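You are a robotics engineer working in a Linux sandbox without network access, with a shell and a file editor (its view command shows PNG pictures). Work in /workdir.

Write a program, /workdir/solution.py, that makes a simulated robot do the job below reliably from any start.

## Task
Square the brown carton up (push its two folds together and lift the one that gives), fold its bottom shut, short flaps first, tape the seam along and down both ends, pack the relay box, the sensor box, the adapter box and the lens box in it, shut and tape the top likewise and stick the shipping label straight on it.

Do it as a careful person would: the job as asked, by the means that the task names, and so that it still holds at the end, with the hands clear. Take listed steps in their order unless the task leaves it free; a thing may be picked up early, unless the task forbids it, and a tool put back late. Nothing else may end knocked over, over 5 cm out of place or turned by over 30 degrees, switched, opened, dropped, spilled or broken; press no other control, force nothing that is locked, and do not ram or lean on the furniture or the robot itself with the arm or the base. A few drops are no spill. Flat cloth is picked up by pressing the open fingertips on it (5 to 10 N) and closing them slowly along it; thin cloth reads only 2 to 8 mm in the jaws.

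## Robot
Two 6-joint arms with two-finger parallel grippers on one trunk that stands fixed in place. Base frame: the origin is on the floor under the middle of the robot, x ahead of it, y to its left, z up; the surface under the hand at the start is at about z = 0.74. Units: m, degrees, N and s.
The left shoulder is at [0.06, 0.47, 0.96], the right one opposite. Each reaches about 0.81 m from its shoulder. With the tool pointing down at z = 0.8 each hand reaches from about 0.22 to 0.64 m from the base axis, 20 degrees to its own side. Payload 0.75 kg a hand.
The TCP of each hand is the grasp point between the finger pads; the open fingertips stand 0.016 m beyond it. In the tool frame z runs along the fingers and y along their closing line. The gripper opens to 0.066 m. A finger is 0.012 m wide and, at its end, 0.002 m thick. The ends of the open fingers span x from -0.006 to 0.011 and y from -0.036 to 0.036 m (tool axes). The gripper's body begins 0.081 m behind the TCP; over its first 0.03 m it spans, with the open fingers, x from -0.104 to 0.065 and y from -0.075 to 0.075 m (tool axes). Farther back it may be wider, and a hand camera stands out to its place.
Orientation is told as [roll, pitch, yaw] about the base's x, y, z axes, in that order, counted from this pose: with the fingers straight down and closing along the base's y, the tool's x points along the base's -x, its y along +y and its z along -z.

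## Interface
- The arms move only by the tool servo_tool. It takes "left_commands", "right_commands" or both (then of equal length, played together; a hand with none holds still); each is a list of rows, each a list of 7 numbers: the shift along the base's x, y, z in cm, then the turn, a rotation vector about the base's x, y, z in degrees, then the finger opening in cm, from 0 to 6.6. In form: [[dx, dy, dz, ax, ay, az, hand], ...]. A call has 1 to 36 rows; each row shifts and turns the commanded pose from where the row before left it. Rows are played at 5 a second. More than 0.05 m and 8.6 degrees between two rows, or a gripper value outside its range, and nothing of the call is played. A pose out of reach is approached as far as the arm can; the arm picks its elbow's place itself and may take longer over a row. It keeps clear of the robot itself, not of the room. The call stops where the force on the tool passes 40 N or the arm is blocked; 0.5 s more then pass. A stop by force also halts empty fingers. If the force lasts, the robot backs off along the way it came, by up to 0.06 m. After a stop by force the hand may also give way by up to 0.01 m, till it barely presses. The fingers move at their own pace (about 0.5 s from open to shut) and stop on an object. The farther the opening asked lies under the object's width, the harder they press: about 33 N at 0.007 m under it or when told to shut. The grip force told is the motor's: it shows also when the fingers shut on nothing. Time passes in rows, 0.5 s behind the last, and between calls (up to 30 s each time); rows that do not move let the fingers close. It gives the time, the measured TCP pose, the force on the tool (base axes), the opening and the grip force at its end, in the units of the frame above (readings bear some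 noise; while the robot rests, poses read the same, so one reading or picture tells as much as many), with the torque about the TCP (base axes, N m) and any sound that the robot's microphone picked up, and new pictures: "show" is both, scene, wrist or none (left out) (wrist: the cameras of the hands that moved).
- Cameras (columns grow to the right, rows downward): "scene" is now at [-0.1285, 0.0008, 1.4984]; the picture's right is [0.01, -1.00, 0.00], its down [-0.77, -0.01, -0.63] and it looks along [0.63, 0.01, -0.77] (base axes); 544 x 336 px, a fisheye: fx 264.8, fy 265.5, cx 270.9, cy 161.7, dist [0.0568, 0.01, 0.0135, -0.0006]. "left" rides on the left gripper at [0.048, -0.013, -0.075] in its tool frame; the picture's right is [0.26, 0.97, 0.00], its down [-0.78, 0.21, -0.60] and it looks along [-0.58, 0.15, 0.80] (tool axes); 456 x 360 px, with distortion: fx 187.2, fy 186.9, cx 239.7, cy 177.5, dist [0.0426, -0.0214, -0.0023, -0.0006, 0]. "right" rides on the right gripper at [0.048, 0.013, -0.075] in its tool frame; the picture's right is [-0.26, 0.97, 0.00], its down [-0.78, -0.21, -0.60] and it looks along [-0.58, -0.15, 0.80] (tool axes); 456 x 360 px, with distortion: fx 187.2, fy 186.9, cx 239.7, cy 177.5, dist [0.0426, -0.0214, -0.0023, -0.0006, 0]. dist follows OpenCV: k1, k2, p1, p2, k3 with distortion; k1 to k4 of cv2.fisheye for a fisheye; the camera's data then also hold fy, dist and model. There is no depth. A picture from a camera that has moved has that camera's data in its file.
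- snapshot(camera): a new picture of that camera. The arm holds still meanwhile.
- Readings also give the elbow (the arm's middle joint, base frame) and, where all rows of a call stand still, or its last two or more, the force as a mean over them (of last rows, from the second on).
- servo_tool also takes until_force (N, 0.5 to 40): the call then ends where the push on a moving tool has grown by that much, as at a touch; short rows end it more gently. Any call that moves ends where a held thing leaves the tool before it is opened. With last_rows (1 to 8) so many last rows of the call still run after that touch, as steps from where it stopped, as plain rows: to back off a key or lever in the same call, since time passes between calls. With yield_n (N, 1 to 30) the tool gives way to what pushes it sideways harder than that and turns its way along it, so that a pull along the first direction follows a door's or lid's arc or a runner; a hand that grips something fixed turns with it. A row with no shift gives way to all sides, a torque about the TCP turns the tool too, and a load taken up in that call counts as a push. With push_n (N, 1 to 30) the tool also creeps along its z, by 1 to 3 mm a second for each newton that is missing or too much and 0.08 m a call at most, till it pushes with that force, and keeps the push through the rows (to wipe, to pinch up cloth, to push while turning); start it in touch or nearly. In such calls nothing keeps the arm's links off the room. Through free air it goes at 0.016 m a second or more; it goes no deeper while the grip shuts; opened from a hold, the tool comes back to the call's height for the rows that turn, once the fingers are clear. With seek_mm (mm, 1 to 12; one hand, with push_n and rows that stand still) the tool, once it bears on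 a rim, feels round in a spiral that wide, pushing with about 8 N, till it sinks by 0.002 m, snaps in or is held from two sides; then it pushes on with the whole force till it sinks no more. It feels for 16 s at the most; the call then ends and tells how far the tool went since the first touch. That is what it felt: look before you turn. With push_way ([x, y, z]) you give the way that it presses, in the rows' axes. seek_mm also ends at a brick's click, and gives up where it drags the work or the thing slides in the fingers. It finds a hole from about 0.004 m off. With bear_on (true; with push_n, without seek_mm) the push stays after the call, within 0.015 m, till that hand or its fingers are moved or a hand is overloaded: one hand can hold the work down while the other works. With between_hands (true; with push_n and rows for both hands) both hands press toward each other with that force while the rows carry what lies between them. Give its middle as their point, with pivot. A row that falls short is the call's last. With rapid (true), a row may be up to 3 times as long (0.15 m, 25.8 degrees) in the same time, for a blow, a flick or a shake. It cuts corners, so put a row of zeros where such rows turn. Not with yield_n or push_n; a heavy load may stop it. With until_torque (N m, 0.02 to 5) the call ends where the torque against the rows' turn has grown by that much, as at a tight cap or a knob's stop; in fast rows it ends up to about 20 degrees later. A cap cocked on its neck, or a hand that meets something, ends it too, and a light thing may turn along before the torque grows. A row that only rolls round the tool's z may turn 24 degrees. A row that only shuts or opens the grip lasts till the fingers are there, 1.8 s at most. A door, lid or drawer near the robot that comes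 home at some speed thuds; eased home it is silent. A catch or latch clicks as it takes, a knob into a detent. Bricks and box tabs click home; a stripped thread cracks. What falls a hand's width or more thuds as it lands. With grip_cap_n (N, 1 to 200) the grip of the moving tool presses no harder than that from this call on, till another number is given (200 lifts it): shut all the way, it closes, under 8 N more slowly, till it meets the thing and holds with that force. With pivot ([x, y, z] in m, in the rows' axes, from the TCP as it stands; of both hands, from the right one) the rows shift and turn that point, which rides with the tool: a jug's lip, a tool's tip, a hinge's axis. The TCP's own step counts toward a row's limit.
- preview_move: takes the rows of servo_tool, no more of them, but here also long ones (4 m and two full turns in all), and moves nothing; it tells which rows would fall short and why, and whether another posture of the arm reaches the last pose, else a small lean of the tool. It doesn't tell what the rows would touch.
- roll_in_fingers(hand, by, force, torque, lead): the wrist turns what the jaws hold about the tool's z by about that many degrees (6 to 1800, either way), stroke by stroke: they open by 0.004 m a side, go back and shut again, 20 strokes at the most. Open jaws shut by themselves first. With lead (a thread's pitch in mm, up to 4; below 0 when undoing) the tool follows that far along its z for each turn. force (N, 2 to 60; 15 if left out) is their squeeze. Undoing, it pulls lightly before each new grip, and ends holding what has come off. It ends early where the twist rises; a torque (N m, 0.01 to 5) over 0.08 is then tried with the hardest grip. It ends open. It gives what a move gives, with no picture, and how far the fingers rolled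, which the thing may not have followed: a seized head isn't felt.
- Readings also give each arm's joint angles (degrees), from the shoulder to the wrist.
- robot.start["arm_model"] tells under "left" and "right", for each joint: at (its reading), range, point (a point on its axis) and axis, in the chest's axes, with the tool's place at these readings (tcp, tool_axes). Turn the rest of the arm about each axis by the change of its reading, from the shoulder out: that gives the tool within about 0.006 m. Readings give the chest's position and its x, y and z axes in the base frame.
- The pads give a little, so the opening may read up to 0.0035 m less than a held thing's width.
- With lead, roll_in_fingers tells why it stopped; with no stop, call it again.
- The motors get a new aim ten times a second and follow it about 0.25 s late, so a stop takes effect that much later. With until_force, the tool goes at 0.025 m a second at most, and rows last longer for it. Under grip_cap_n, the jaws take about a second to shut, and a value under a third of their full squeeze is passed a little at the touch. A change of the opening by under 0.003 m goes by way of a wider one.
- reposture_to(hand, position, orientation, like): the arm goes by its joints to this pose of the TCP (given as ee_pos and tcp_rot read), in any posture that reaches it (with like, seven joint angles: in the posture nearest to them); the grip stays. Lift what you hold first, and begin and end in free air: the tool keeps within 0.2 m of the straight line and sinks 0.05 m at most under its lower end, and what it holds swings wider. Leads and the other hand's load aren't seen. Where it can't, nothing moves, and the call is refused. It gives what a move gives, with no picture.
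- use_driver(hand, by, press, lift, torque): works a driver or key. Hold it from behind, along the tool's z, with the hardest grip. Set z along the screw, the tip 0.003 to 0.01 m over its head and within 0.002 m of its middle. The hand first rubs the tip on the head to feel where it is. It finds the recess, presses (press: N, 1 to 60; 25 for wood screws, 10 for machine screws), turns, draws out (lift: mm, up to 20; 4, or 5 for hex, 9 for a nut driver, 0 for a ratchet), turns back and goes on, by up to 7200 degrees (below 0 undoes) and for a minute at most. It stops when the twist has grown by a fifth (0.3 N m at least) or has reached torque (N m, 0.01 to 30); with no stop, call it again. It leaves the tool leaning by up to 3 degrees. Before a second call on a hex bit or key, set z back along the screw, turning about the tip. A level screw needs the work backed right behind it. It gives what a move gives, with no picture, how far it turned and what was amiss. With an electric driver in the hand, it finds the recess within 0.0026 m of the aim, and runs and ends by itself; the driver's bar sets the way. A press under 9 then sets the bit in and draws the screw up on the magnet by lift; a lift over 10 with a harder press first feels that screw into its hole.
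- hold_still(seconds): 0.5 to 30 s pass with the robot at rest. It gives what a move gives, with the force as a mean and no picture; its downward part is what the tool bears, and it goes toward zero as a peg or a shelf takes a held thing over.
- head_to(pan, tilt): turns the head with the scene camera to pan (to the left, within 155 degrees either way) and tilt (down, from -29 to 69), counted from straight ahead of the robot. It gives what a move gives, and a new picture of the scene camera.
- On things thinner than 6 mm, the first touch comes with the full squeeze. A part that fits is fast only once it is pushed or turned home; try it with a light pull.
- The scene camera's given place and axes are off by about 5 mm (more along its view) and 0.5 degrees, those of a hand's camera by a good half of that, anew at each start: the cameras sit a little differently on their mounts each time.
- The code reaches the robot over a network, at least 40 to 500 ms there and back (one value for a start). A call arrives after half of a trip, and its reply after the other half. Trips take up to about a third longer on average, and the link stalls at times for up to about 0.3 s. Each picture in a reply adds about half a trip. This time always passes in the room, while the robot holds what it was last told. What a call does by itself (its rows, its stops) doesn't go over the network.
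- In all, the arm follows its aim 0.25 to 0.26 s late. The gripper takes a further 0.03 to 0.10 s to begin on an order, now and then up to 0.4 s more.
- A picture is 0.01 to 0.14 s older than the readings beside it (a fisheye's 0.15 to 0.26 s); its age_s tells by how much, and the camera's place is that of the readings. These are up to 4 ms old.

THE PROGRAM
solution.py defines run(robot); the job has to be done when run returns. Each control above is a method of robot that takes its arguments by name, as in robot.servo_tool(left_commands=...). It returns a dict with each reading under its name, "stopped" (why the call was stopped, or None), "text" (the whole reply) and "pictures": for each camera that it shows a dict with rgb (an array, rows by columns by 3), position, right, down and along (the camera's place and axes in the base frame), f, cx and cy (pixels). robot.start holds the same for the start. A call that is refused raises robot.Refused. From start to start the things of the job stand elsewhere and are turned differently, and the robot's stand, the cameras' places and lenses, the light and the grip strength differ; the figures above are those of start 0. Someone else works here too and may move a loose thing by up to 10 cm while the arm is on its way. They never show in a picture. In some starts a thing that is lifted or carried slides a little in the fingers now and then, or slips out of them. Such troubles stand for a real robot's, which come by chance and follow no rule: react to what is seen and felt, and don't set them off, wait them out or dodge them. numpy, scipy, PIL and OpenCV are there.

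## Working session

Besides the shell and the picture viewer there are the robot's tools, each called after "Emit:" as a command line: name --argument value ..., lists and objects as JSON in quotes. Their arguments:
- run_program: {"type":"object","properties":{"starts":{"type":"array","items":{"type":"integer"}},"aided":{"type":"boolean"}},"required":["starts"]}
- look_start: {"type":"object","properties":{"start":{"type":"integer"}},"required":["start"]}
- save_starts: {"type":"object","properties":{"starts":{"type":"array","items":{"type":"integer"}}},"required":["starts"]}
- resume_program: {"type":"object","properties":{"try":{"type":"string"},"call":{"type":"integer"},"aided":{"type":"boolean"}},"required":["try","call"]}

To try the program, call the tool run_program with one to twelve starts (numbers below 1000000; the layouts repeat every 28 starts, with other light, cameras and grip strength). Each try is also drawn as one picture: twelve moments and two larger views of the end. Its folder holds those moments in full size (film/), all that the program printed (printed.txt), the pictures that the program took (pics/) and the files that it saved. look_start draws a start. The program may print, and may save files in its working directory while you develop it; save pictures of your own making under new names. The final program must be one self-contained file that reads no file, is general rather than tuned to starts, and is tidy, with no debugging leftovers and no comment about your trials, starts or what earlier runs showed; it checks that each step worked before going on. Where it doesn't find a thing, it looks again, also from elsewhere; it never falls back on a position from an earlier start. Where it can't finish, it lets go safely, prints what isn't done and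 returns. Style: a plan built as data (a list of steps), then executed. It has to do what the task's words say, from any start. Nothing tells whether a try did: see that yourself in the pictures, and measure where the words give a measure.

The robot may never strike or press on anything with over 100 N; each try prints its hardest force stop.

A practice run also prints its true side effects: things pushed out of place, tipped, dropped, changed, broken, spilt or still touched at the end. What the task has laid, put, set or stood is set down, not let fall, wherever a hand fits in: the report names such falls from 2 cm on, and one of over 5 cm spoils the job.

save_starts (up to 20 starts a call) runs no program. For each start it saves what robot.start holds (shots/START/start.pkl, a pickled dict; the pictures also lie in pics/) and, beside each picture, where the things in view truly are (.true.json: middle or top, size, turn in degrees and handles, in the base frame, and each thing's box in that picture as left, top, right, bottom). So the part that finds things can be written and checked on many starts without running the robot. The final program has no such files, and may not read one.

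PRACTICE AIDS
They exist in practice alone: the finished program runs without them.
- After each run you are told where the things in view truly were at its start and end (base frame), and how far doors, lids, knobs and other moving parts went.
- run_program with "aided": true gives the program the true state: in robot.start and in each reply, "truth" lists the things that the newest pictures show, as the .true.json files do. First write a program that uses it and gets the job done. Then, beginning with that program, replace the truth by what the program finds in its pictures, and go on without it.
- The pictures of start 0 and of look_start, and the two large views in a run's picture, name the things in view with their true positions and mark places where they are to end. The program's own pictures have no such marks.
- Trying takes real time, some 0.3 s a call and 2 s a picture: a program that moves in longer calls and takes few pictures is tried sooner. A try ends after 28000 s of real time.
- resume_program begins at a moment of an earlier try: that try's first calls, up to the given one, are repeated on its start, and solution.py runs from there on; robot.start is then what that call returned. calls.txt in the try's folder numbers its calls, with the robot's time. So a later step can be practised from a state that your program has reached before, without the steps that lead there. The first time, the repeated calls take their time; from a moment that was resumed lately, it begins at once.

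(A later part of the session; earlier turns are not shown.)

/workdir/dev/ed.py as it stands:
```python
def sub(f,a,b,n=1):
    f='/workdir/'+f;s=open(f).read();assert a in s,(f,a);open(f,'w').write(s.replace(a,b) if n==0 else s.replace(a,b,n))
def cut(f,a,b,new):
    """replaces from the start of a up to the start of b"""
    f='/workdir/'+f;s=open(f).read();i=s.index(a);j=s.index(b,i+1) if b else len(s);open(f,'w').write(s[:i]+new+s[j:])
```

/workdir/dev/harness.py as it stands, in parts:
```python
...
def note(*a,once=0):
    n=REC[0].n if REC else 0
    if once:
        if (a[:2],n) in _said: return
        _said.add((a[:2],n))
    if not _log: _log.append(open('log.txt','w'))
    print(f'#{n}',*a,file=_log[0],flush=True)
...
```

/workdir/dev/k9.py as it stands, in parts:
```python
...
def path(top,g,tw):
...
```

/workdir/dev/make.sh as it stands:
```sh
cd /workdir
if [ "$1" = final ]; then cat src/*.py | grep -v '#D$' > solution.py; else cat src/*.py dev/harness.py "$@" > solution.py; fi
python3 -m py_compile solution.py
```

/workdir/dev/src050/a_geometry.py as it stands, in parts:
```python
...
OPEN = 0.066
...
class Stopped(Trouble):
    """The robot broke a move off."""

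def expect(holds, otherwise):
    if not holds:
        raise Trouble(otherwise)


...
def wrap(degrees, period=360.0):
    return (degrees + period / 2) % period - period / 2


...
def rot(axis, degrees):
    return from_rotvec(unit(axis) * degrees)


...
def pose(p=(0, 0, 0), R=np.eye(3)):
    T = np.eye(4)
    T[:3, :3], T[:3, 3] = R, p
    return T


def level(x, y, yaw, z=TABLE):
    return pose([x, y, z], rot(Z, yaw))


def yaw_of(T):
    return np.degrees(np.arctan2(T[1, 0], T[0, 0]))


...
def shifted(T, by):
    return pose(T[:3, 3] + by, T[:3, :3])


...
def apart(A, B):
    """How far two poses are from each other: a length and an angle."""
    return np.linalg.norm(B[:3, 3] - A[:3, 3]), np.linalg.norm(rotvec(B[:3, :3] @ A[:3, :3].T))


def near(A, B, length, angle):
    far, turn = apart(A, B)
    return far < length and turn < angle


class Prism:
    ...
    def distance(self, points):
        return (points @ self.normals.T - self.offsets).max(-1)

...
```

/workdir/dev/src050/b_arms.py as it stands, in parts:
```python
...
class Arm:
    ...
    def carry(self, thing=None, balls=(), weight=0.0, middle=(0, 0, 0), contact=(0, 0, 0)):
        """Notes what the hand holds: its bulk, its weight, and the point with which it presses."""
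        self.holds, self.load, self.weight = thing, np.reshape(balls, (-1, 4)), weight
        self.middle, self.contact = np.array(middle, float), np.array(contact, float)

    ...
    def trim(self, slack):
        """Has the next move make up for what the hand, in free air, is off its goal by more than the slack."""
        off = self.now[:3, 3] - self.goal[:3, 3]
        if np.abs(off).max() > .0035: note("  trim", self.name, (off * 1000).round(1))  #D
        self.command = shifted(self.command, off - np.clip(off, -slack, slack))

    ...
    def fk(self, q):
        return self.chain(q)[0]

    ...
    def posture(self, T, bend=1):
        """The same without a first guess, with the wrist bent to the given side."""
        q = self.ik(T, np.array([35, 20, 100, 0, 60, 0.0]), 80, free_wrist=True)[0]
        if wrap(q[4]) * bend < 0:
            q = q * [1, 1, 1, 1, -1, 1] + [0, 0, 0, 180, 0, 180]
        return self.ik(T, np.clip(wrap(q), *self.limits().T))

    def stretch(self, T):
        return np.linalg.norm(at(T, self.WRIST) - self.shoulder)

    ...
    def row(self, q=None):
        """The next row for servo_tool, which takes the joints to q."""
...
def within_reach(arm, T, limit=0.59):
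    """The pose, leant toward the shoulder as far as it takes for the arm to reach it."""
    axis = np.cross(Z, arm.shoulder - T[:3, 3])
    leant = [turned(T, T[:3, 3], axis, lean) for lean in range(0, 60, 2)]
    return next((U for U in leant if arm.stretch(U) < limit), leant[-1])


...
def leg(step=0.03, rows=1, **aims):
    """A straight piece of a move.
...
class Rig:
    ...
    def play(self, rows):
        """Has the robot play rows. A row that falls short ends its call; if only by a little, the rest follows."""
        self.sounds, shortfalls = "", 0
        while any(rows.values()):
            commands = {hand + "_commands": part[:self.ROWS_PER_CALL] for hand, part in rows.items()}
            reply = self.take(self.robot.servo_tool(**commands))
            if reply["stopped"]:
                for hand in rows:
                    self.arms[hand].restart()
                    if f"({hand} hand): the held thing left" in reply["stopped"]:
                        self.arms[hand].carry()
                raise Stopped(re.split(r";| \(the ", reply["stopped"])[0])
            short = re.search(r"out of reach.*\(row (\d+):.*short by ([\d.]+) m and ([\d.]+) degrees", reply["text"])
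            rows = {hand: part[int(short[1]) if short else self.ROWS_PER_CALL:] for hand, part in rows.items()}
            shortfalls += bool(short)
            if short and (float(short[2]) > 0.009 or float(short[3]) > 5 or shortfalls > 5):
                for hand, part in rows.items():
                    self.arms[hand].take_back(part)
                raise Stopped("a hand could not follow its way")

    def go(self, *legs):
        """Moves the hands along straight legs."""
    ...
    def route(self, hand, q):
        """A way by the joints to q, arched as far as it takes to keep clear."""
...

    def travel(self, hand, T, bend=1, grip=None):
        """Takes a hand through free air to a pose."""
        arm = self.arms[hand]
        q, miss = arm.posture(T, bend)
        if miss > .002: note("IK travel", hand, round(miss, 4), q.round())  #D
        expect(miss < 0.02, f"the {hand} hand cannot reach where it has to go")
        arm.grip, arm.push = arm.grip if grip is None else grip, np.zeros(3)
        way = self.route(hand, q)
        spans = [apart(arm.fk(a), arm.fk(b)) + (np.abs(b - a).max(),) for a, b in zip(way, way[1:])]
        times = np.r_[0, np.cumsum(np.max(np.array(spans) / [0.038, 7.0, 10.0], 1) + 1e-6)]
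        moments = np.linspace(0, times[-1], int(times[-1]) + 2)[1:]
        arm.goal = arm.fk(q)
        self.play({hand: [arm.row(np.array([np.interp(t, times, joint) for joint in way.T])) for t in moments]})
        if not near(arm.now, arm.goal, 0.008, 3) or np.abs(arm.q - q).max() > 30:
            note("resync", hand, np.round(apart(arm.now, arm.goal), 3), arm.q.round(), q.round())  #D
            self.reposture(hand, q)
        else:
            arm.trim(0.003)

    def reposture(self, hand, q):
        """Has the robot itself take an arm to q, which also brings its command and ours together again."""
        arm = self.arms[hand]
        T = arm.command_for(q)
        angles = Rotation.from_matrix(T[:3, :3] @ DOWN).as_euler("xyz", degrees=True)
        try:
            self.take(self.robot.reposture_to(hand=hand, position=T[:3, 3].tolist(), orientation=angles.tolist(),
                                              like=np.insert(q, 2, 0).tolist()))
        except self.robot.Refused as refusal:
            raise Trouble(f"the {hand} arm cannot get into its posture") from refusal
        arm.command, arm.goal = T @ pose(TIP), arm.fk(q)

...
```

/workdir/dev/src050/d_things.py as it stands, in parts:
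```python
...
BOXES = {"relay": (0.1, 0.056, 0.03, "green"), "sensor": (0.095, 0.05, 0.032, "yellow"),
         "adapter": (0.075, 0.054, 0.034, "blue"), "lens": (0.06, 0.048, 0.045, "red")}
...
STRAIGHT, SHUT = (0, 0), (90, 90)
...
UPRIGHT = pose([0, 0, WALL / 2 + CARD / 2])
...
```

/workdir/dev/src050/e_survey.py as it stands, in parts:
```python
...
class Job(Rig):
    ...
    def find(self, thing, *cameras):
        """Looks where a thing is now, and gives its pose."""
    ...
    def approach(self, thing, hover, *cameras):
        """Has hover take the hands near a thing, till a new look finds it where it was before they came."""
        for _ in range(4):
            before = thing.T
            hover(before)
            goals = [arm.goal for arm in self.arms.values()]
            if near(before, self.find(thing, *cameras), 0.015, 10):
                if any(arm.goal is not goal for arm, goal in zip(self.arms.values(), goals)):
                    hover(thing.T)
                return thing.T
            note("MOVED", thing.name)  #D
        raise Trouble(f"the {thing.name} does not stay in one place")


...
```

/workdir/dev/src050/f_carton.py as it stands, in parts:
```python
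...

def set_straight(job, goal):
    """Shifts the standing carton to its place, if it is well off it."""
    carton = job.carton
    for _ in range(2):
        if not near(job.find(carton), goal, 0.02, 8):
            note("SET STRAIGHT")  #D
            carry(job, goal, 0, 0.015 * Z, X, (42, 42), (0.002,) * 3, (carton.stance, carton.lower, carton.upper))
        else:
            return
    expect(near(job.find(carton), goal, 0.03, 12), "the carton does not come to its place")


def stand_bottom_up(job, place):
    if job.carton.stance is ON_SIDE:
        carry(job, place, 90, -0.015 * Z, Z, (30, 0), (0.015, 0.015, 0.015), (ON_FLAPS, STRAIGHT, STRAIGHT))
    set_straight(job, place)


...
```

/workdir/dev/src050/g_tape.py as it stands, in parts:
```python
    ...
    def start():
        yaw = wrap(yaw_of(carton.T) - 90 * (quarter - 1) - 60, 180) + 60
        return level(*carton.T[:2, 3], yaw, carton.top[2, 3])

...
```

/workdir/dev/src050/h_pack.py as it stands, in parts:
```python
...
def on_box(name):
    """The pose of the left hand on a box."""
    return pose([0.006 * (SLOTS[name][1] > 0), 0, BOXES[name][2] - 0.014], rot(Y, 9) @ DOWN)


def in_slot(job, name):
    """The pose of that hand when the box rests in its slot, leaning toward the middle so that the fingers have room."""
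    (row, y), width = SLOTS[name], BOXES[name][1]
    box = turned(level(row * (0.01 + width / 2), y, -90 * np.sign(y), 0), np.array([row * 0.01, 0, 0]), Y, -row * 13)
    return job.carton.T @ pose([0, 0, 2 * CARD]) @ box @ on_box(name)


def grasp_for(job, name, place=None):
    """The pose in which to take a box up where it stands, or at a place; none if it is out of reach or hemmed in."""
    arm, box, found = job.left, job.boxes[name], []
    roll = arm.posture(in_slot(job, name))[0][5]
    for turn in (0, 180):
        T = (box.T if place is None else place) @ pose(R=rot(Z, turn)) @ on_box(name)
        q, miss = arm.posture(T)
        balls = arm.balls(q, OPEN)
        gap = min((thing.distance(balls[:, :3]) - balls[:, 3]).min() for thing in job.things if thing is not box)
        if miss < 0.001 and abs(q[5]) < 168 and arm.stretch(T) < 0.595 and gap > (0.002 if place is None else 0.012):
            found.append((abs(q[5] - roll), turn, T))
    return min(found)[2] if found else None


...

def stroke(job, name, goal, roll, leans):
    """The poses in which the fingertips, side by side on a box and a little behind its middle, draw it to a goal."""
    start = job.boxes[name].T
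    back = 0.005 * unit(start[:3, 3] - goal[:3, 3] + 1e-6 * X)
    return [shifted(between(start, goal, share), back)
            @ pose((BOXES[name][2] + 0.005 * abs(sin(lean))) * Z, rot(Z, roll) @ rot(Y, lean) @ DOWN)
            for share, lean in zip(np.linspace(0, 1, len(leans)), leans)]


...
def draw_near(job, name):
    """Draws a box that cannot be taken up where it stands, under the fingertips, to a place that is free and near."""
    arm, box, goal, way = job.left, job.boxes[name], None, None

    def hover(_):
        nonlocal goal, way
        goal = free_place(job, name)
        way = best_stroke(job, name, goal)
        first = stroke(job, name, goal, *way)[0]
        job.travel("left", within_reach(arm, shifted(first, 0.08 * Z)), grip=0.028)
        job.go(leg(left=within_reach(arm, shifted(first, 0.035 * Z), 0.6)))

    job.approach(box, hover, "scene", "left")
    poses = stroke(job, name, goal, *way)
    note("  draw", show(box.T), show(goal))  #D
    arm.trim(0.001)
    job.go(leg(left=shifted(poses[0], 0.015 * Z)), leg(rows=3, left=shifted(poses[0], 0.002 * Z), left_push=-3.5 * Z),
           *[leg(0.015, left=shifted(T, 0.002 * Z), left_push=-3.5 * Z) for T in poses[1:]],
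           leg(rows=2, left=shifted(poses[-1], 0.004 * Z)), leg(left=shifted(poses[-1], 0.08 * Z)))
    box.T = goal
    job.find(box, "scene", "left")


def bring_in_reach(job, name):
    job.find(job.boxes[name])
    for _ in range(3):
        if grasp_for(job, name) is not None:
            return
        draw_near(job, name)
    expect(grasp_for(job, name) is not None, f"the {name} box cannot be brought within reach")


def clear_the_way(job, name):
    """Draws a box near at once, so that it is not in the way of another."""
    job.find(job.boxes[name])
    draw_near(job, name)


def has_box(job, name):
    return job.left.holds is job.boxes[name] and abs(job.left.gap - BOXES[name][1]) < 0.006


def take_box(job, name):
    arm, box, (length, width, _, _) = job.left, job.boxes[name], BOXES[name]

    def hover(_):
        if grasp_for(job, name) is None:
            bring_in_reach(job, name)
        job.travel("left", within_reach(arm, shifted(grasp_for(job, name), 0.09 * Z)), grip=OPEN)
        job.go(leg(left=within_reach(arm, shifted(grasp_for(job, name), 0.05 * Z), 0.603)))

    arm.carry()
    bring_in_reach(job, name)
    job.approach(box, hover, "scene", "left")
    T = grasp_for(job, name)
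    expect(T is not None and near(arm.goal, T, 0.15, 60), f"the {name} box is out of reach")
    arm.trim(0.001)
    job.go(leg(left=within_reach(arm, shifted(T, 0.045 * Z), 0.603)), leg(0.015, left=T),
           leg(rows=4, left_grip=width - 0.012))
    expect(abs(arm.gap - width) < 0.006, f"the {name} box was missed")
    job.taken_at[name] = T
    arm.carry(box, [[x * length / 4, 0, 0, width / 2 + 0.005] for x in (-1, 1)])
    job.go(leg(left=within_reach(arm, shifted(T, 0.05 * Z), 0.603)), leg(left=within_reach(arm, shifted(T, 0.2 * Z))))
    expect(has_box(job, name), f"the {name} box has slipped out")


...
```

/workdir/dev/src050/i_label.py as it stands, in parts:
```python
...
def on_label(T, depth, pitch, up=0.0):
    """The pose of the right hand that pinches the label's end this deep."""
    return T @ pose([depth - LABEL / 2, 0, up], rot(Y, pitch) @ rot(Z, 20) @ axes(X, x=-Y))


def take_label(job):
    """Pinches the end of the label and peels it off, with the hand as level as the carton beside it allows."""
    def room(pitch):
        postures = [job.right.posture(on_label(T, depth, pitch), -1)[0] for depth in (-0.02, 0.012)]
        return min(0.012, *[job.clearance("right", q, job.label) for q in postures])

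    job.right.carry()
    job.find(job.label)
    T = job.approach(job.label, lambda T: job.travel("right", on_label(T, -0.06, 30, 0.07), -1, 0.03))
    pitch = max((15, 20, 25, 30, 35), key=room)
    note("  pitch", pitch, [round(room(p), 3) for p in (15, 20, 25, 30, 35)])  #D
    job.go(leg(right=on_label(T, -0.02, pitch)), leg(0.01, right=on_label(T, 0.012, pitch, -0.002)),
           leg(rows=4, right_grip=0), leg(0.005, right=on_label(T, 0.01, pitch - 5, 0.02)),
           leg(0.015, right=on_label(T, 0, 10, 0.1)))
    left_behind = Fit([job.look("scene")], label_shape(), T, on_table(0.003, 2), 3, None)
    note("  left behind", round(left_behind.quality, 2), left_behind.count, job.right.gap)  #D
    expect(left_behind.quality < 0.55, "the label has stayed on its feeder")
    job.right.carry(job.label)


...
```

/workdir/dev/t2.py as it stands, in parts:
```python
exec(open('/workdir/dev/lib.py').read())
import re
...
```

```bash
cd /workdir && cat > /tmp/p3.py <<'EOF'
import sys; sys.path.insert(0,'/workdir/dev')
from ed import *
sub('src/a_geometry.py','''def expect(''','''class Strayed(Stopped):
    """An arm could not follow its way."""


def expect(''')
sub('src/b_arms.py','raise Stopped("a hand could not follow its way")','raise Strayed("a hand could not follow its way")')
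cut('src/b_arms.py',"    def travel(self","    def reposture(",'''    def follow(self, hand, way):
        """Takes an arm along a list of joint angles, at an even pace."""
        arm = self.arms[hand]
        spans = [apart(arm.fk(a), arm.fk(b)) + (np.abs(b - a).max(),) for a, b in zip(way, way[1:])]
        times = np.r_[0, np.cumsum(np.max(np.array(spans) / [0.038, 7.0, 10.0], 1) + 1e-6)]
        moments = np.linspace(0, times[-1], int(times[-1]) + 2)[1:]
        arm.goal = arm.fk(way[-1])
        self.play({hand: [arm.row(np.array([np.interp(t, times, joint) for joint in way.T])) for t in moments]})

    def travel(self, hand, T, bend=1, grip=None):
        """Takes a hand through free air to a pose. Where the wrist hangs as it straightens, it is helped over."""
        arm = self.arms[hand]
        q, miss = arm.posture(T, bend)
        if miss > .002: note("IK travel", hand, round(miss, 4), q.round())  #D
        expect(miss < 0.02, f"the {hand} hand cannot reach where it has to go")
        arm.grip, arm.push = arm.grip if grip is None else grip, np.zeros(3)
        way = self.route(hand, q)
        try:
            self.follow(hand, way)
        except Strayed:
            note("resync strayed", hand, arm.q.round(), q.round())  #D
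            ahead = way[np.argmin([apart(arm.fk(point), arm.now)[0] for point in way]) + 1:]
            self.reposture(hand, next((point for point in ahead if point[4] * bend > 20), q))
            self.follow(hand, self.route(hand, q))
        if near(arm.now, arm.goal, 0.012, 3) and np.abs(arm.q - q).max() < 30:
            arm.trim(0.003)
        else:
            note("resync", hand, np.round(apart(arm.now, arm.goal), 3), arm.q.round(), q.round())  #D
            self.reposture(hand, q)

''')
cut('src/f_carton.py',"def set_straight(","def stand_bottom_up(",'''def set_straight(job, goal):
    """Shifts the standing carton to its place, if it is well off it."""
    carton = job.carton
    for _ in range(2):
        if near(job.find(carton), goal, 0.02, 8):
            return
        note("SET STRAIGHT")  #D
        carry(job, goal, 0, 0.033 * Z, X, (68, 68), (0.002,) * 3, (carton.stance, carton.lower, carton.upper))
    expect(near(job.find(carton), goal, 0.03, 12), "the carton does not come to its place")


''')
cut('src/h_pack.py',"def grasp_for(","def stroke(",'''def grasp_for(job, name, place, spare):
    """How to take a box up at a place, with so much room and reach to spare; none if there is no such way."""
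    arm, box, found = job.left, job.boxes[name], []
    roll = arm.posture(in_slot(job, name))[0][5]
    for turn in (0, 180):
        grasp = pose(R=rot(Z, turn)) @ on_box(name)
        q, miss = arm.posture(place @ grasp)
        balls = arm.balls(q, OPEN)
        gap = min((thing.distance(balls[:, :3]) - balls[:, 3]).min() for thing in job.things if thing is not box)
        if miss < 0.001 and min(gap, 0.598 - arm.stretch(place @ grasp), (170 - abs(q[5])) / 1000) > spare:
            found.append((abs(q[5] - roll), turn, grasp))
    return min(found)[2] if found else None


def free_place(job, name):
    """A place from which a box can be taken up, near the robot, with a free way to it and little turning."""
    box = job.boxes[name]
    others, askew = [thing for thing in job.things if thing is not box], wrap(yaw_of(box.T), 180)

    def cost(place):
        way = np.linspace(box.T[:3, 3], place[:3, 3], 12) + 0.02 * Z
        gaps = np.min([thing.distance(way) for thing in others], 0)
        tight = np.maximum(0, np.minimum(0.055, gaps[0]) - gaps).max() + max(0, 0.075 - gaps[-1])
        return 20 * tight + place[0, 3] + abs(place[1, 3] - 0.195) + 0.0005 * max(30, apart(box.T, place)[1])

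    places = [level(x, y, yaw_of(box.T) - share * askew)
              for x in np.arange(0.34, 0.55, 0.02) for y in np.arange(0.13, 0.22, 0.02) for share in (1, 0.5, 0)]
    place = next((T for T in sorted(places, key=cost) if grasp_for(job, name, T, 0.012) is not None), None)
    expect(place is not None, f"there is no free place for the {name} box")
    return place


''')
sub('src/h_pack.py',"""    arm.trim(0.001)
    job.go(leg(left=shifted(poses[0], 0.015 * Z)), leg(rows=3, left=shifted(poses[0], 0.002 * Z), left_push=-3.5 * Z),
           *[leg(0.015, left=shifted(T, 0.002 * Z), left_push=-3.5 * Z) for T in poses[1:]],
           leg(rows=2, left=shifted(poses[-1], 0.004 * Z)), leg(left=shifted(poses[-1], 0.08 * Z)))
""","""    job.go(leg(left=shifted(poses[0], 0.015 * Z)), leg(rows=4, left=poses[0], left_push=-6 * Z),
           *[leg(0.015, left=T, left_push=-6 * Z) for T in poses[1:]],
           leg(rows=3, left=shifted(poses[-1], 0.004 * Z)), leg(left=shifted(poses[-1], 0.08 * Z)))
""")
cut('src/h_pack.py',"def bring_in_reach(","def has_box(",'''def bring_in_reach(job, name):
    """Draws a box near till it can be taken up, and gives the grasp for that."""
    box = job.boxes[name]
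    for _ in range(3):
        if grasp_for(job, name, box.T, 0.003) is None:
            draw_near(job, name)
    grasp = grasp_for(job, name, box.T, 0.003)
    expect(grasp is not None, f"the {name} box cannot be brought within reach")
    return grasp


def clear_the_way(job, name):
    """Draws a box near at once, so that it is not in the way of another."""
    job.find(job.boxes[name])
    for _ in range(3):
        if apart(job.boxes[name].T, free_place(job, name))[0] > 0.045:
            draw_near(job, name)


''')
cut('src/h_pack.py',"def take_box(","    arm.trim(0.001)\n    job.go(leg(left=within_reach(arm, shifted(T, 0.045",'''def take_box(job, name):
    arm, box, (length, width, _, _), grasp = job.left, job.boxes[name], BOXES[name], None

    def hover(_):
        nonlocal grasp
        grasp = bring_in_reach(job, name)
        job.travel("left", within_reach(arm, shifted(box.T @ grasp, 0.09 * Z)), grip=OPEN)
        job.go(leg(left=within_reach(arm, shifted(box.T @ grasp, 0.05 * Z), 0.603)))

    arm.carry()
    job.find(box)
    T = job.approach(box, hover, "scene", "left") @ grasp
''')
sub('src/i_label.py',"on_label(T, -0.06, 30, 0.07)","on_label(T, -0.06, 25, 0.085)")
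sub('src/e_survey.py',"""        for _ in range(4):
            before = thing.T
            hover(before)
            goals = [arm.goal for arm in self.arms.values()]
""","""        for _ in range(4):
            hover(thing.T)
            before, goals = thing.T, [arm.goal for arm in self.arms.values()]
""")
EOF
python3 /tmp/p3.py && cat > dev/hook_off.py <<'EOF'
_ss=set_straight
def set_straight(job,goal):
    k=int(abs(job.robot.start['left_ee_pos'][0])*1e4)%4
    if k<2 and not getattr(job,'off%d'%(job.carton.stance is UPRIGHT),0):
        setattr(job,'off%d'%(job.carton.stance is UPRIGHT),1);note('SET STRAIGHT hook',k)
        _ss(job,goal@level(*[(-.03,-.02,16),(.03,-.02,-10)][k],0))
    _ss(job,goal)
EOF
sh dev/make.sh && seq 0 17 | OMP_NUM_THREADS=1 xargs -P2 -I{} sh -c 'python3 dev/dry.py {} > /tmp/dry_{}.txt 2>&1'; for s in $(seq 0 17); do echo "-- $s $(grep -h -A2 ways /tmp/dry_$s.txt | awk '/ways/{printf "%s ", $3 $4 $5 $6} / draw/{printf "%s->%s %s %s; ", $6,$7,$8,$10}')"; awk '/ == /{h=$0;next} /IK left|EXPECT|TROUBLE|Error|route.* -0\.0[1-9]/{k=h $2 $3; if(!(k in s)){s[k]=1; print substr(h,1,45), "|", $0}}' /tmp/dry_$s.txt | cut -c1-140 | head -4; done
```

```text
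-- 0 [(0.059,60,-12,24), y-28.0)->(340.0 190.0 y0.0); [(0.038,30,-48,-24), y-84.0)->(460.0 210.0 y-84.0); 
-- 1 [(0.038,300,-12,-24), y-7.0)->(340.0 190.0 y0.0); [(0.044,210,36,24), y-81.0)->(460.0 210.0 y-81.0); 
-- 2 [(0.039,300,-24,-24), y2.0)->(340.0 190.0 y0.0); [(0.044,210,36,24), y-99.0)->(460.0 210.0 y-99.0); 
-- 3 [(0.036,120,12,12), y1.0)->(340.0 190.0 y0.0); [(0.044,0,-36,-36), y-72.0)->(460.0 210.0 y-72.0); 
-- 4 [(0.05,90,36,24), y10.0)->(340.0 190.0 y-0.0); [(0.044,180,36,24), y-72.0)->(460.0 210.0 y-72.0); 
-- 5 [(0.037,270,-24,-36), y23.0)->(340.0 190.0 y0.0); [(0.044,180,36,24), y-60.0)->(460.0 210.0 y-60.0); 
-- 6 [(0.053,90,24,24), y6.0)->(340.0 190.0 y0.0); [(0.044,210,36,24), y-85.0)->(460.0 210.0 y-85.0); 
-- 7 [(0.059,60,-12,24), y-23.0)->(340.0 190.0 y-0.0); [(0.04,0,-48,-36), y-74.0)->(460.0 210.0 y-74.0); 
-- 8 [(0.025,300,-36,-36), y-7.0)->(380.0 210.0 y0.0); [(0.037,240,36,24), y-107.0)->(500.0 190.0 y-107.0); 
-- 9 [(0.054,120,24,12), y20.0)->(340.0 210.0 y-0.0); 
-- 10 [(0.047,270,-12,-36), y24.0)->(340.0 190.0 y0.0); [(0.04,180,36,24), y-65.0)->(460.0 210.0 y-65.0); 
-- 11 [(0.03,270,-36,-36), y3.0)->(340.0 190.0 y0.0); [(0.044,210,36,24), y-81.0)->(460.0 210.0 y-81.0); 
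-- 12 [(0.016,120,48,24), y-4.0)->(420.0 210.0 y0.0); [] ways),ways[0]) 
#146 == pack the sensor box t=456 20:15:51 | #146 EXPECT the sensor box is out of reach
#146 == pack the sensor box t=456 20:15:51 | IndexError: list index out of range
-- 13 [(0.045,120,24,12), y-10.0)->(340.0 190.0 y0.0); [(0.044,240,36,24), y-114.0)->(460.0 210.0 y-114.0); 
-- 14 [(0.035,120,24,12), y-25.0)->(340.0 210.0 y0.0); [(0.041,60,-36,-24), y-93.0)->(460.0 210.0 y-93.0); 
-- 15 [(0.036,90,48,12), y-2.0)->(340.0 210.0 y0.0); [(0.04,210,48,24), y-98.0)->(460.0 210.0 y-98.0); 
-- 16 [(0.053,90,24,24), y11.0)->(340.0 190.0 y-0.0); [(0.044,210,36,24), y-100.0)->(460.0 210.0 y-100.0); 
-- 17 [(0.053,90,12,24), y-5.0)->(340.0 190.0 y0.0); [(0.04,0,-48,-36), y-86.0)->(460.0 210.0 y-86.0); 
```

```bash
cd /workdir && sh dev/make.sh dev/hook_off.py && cp -r src dev/src051
```

```text
(no output)
```

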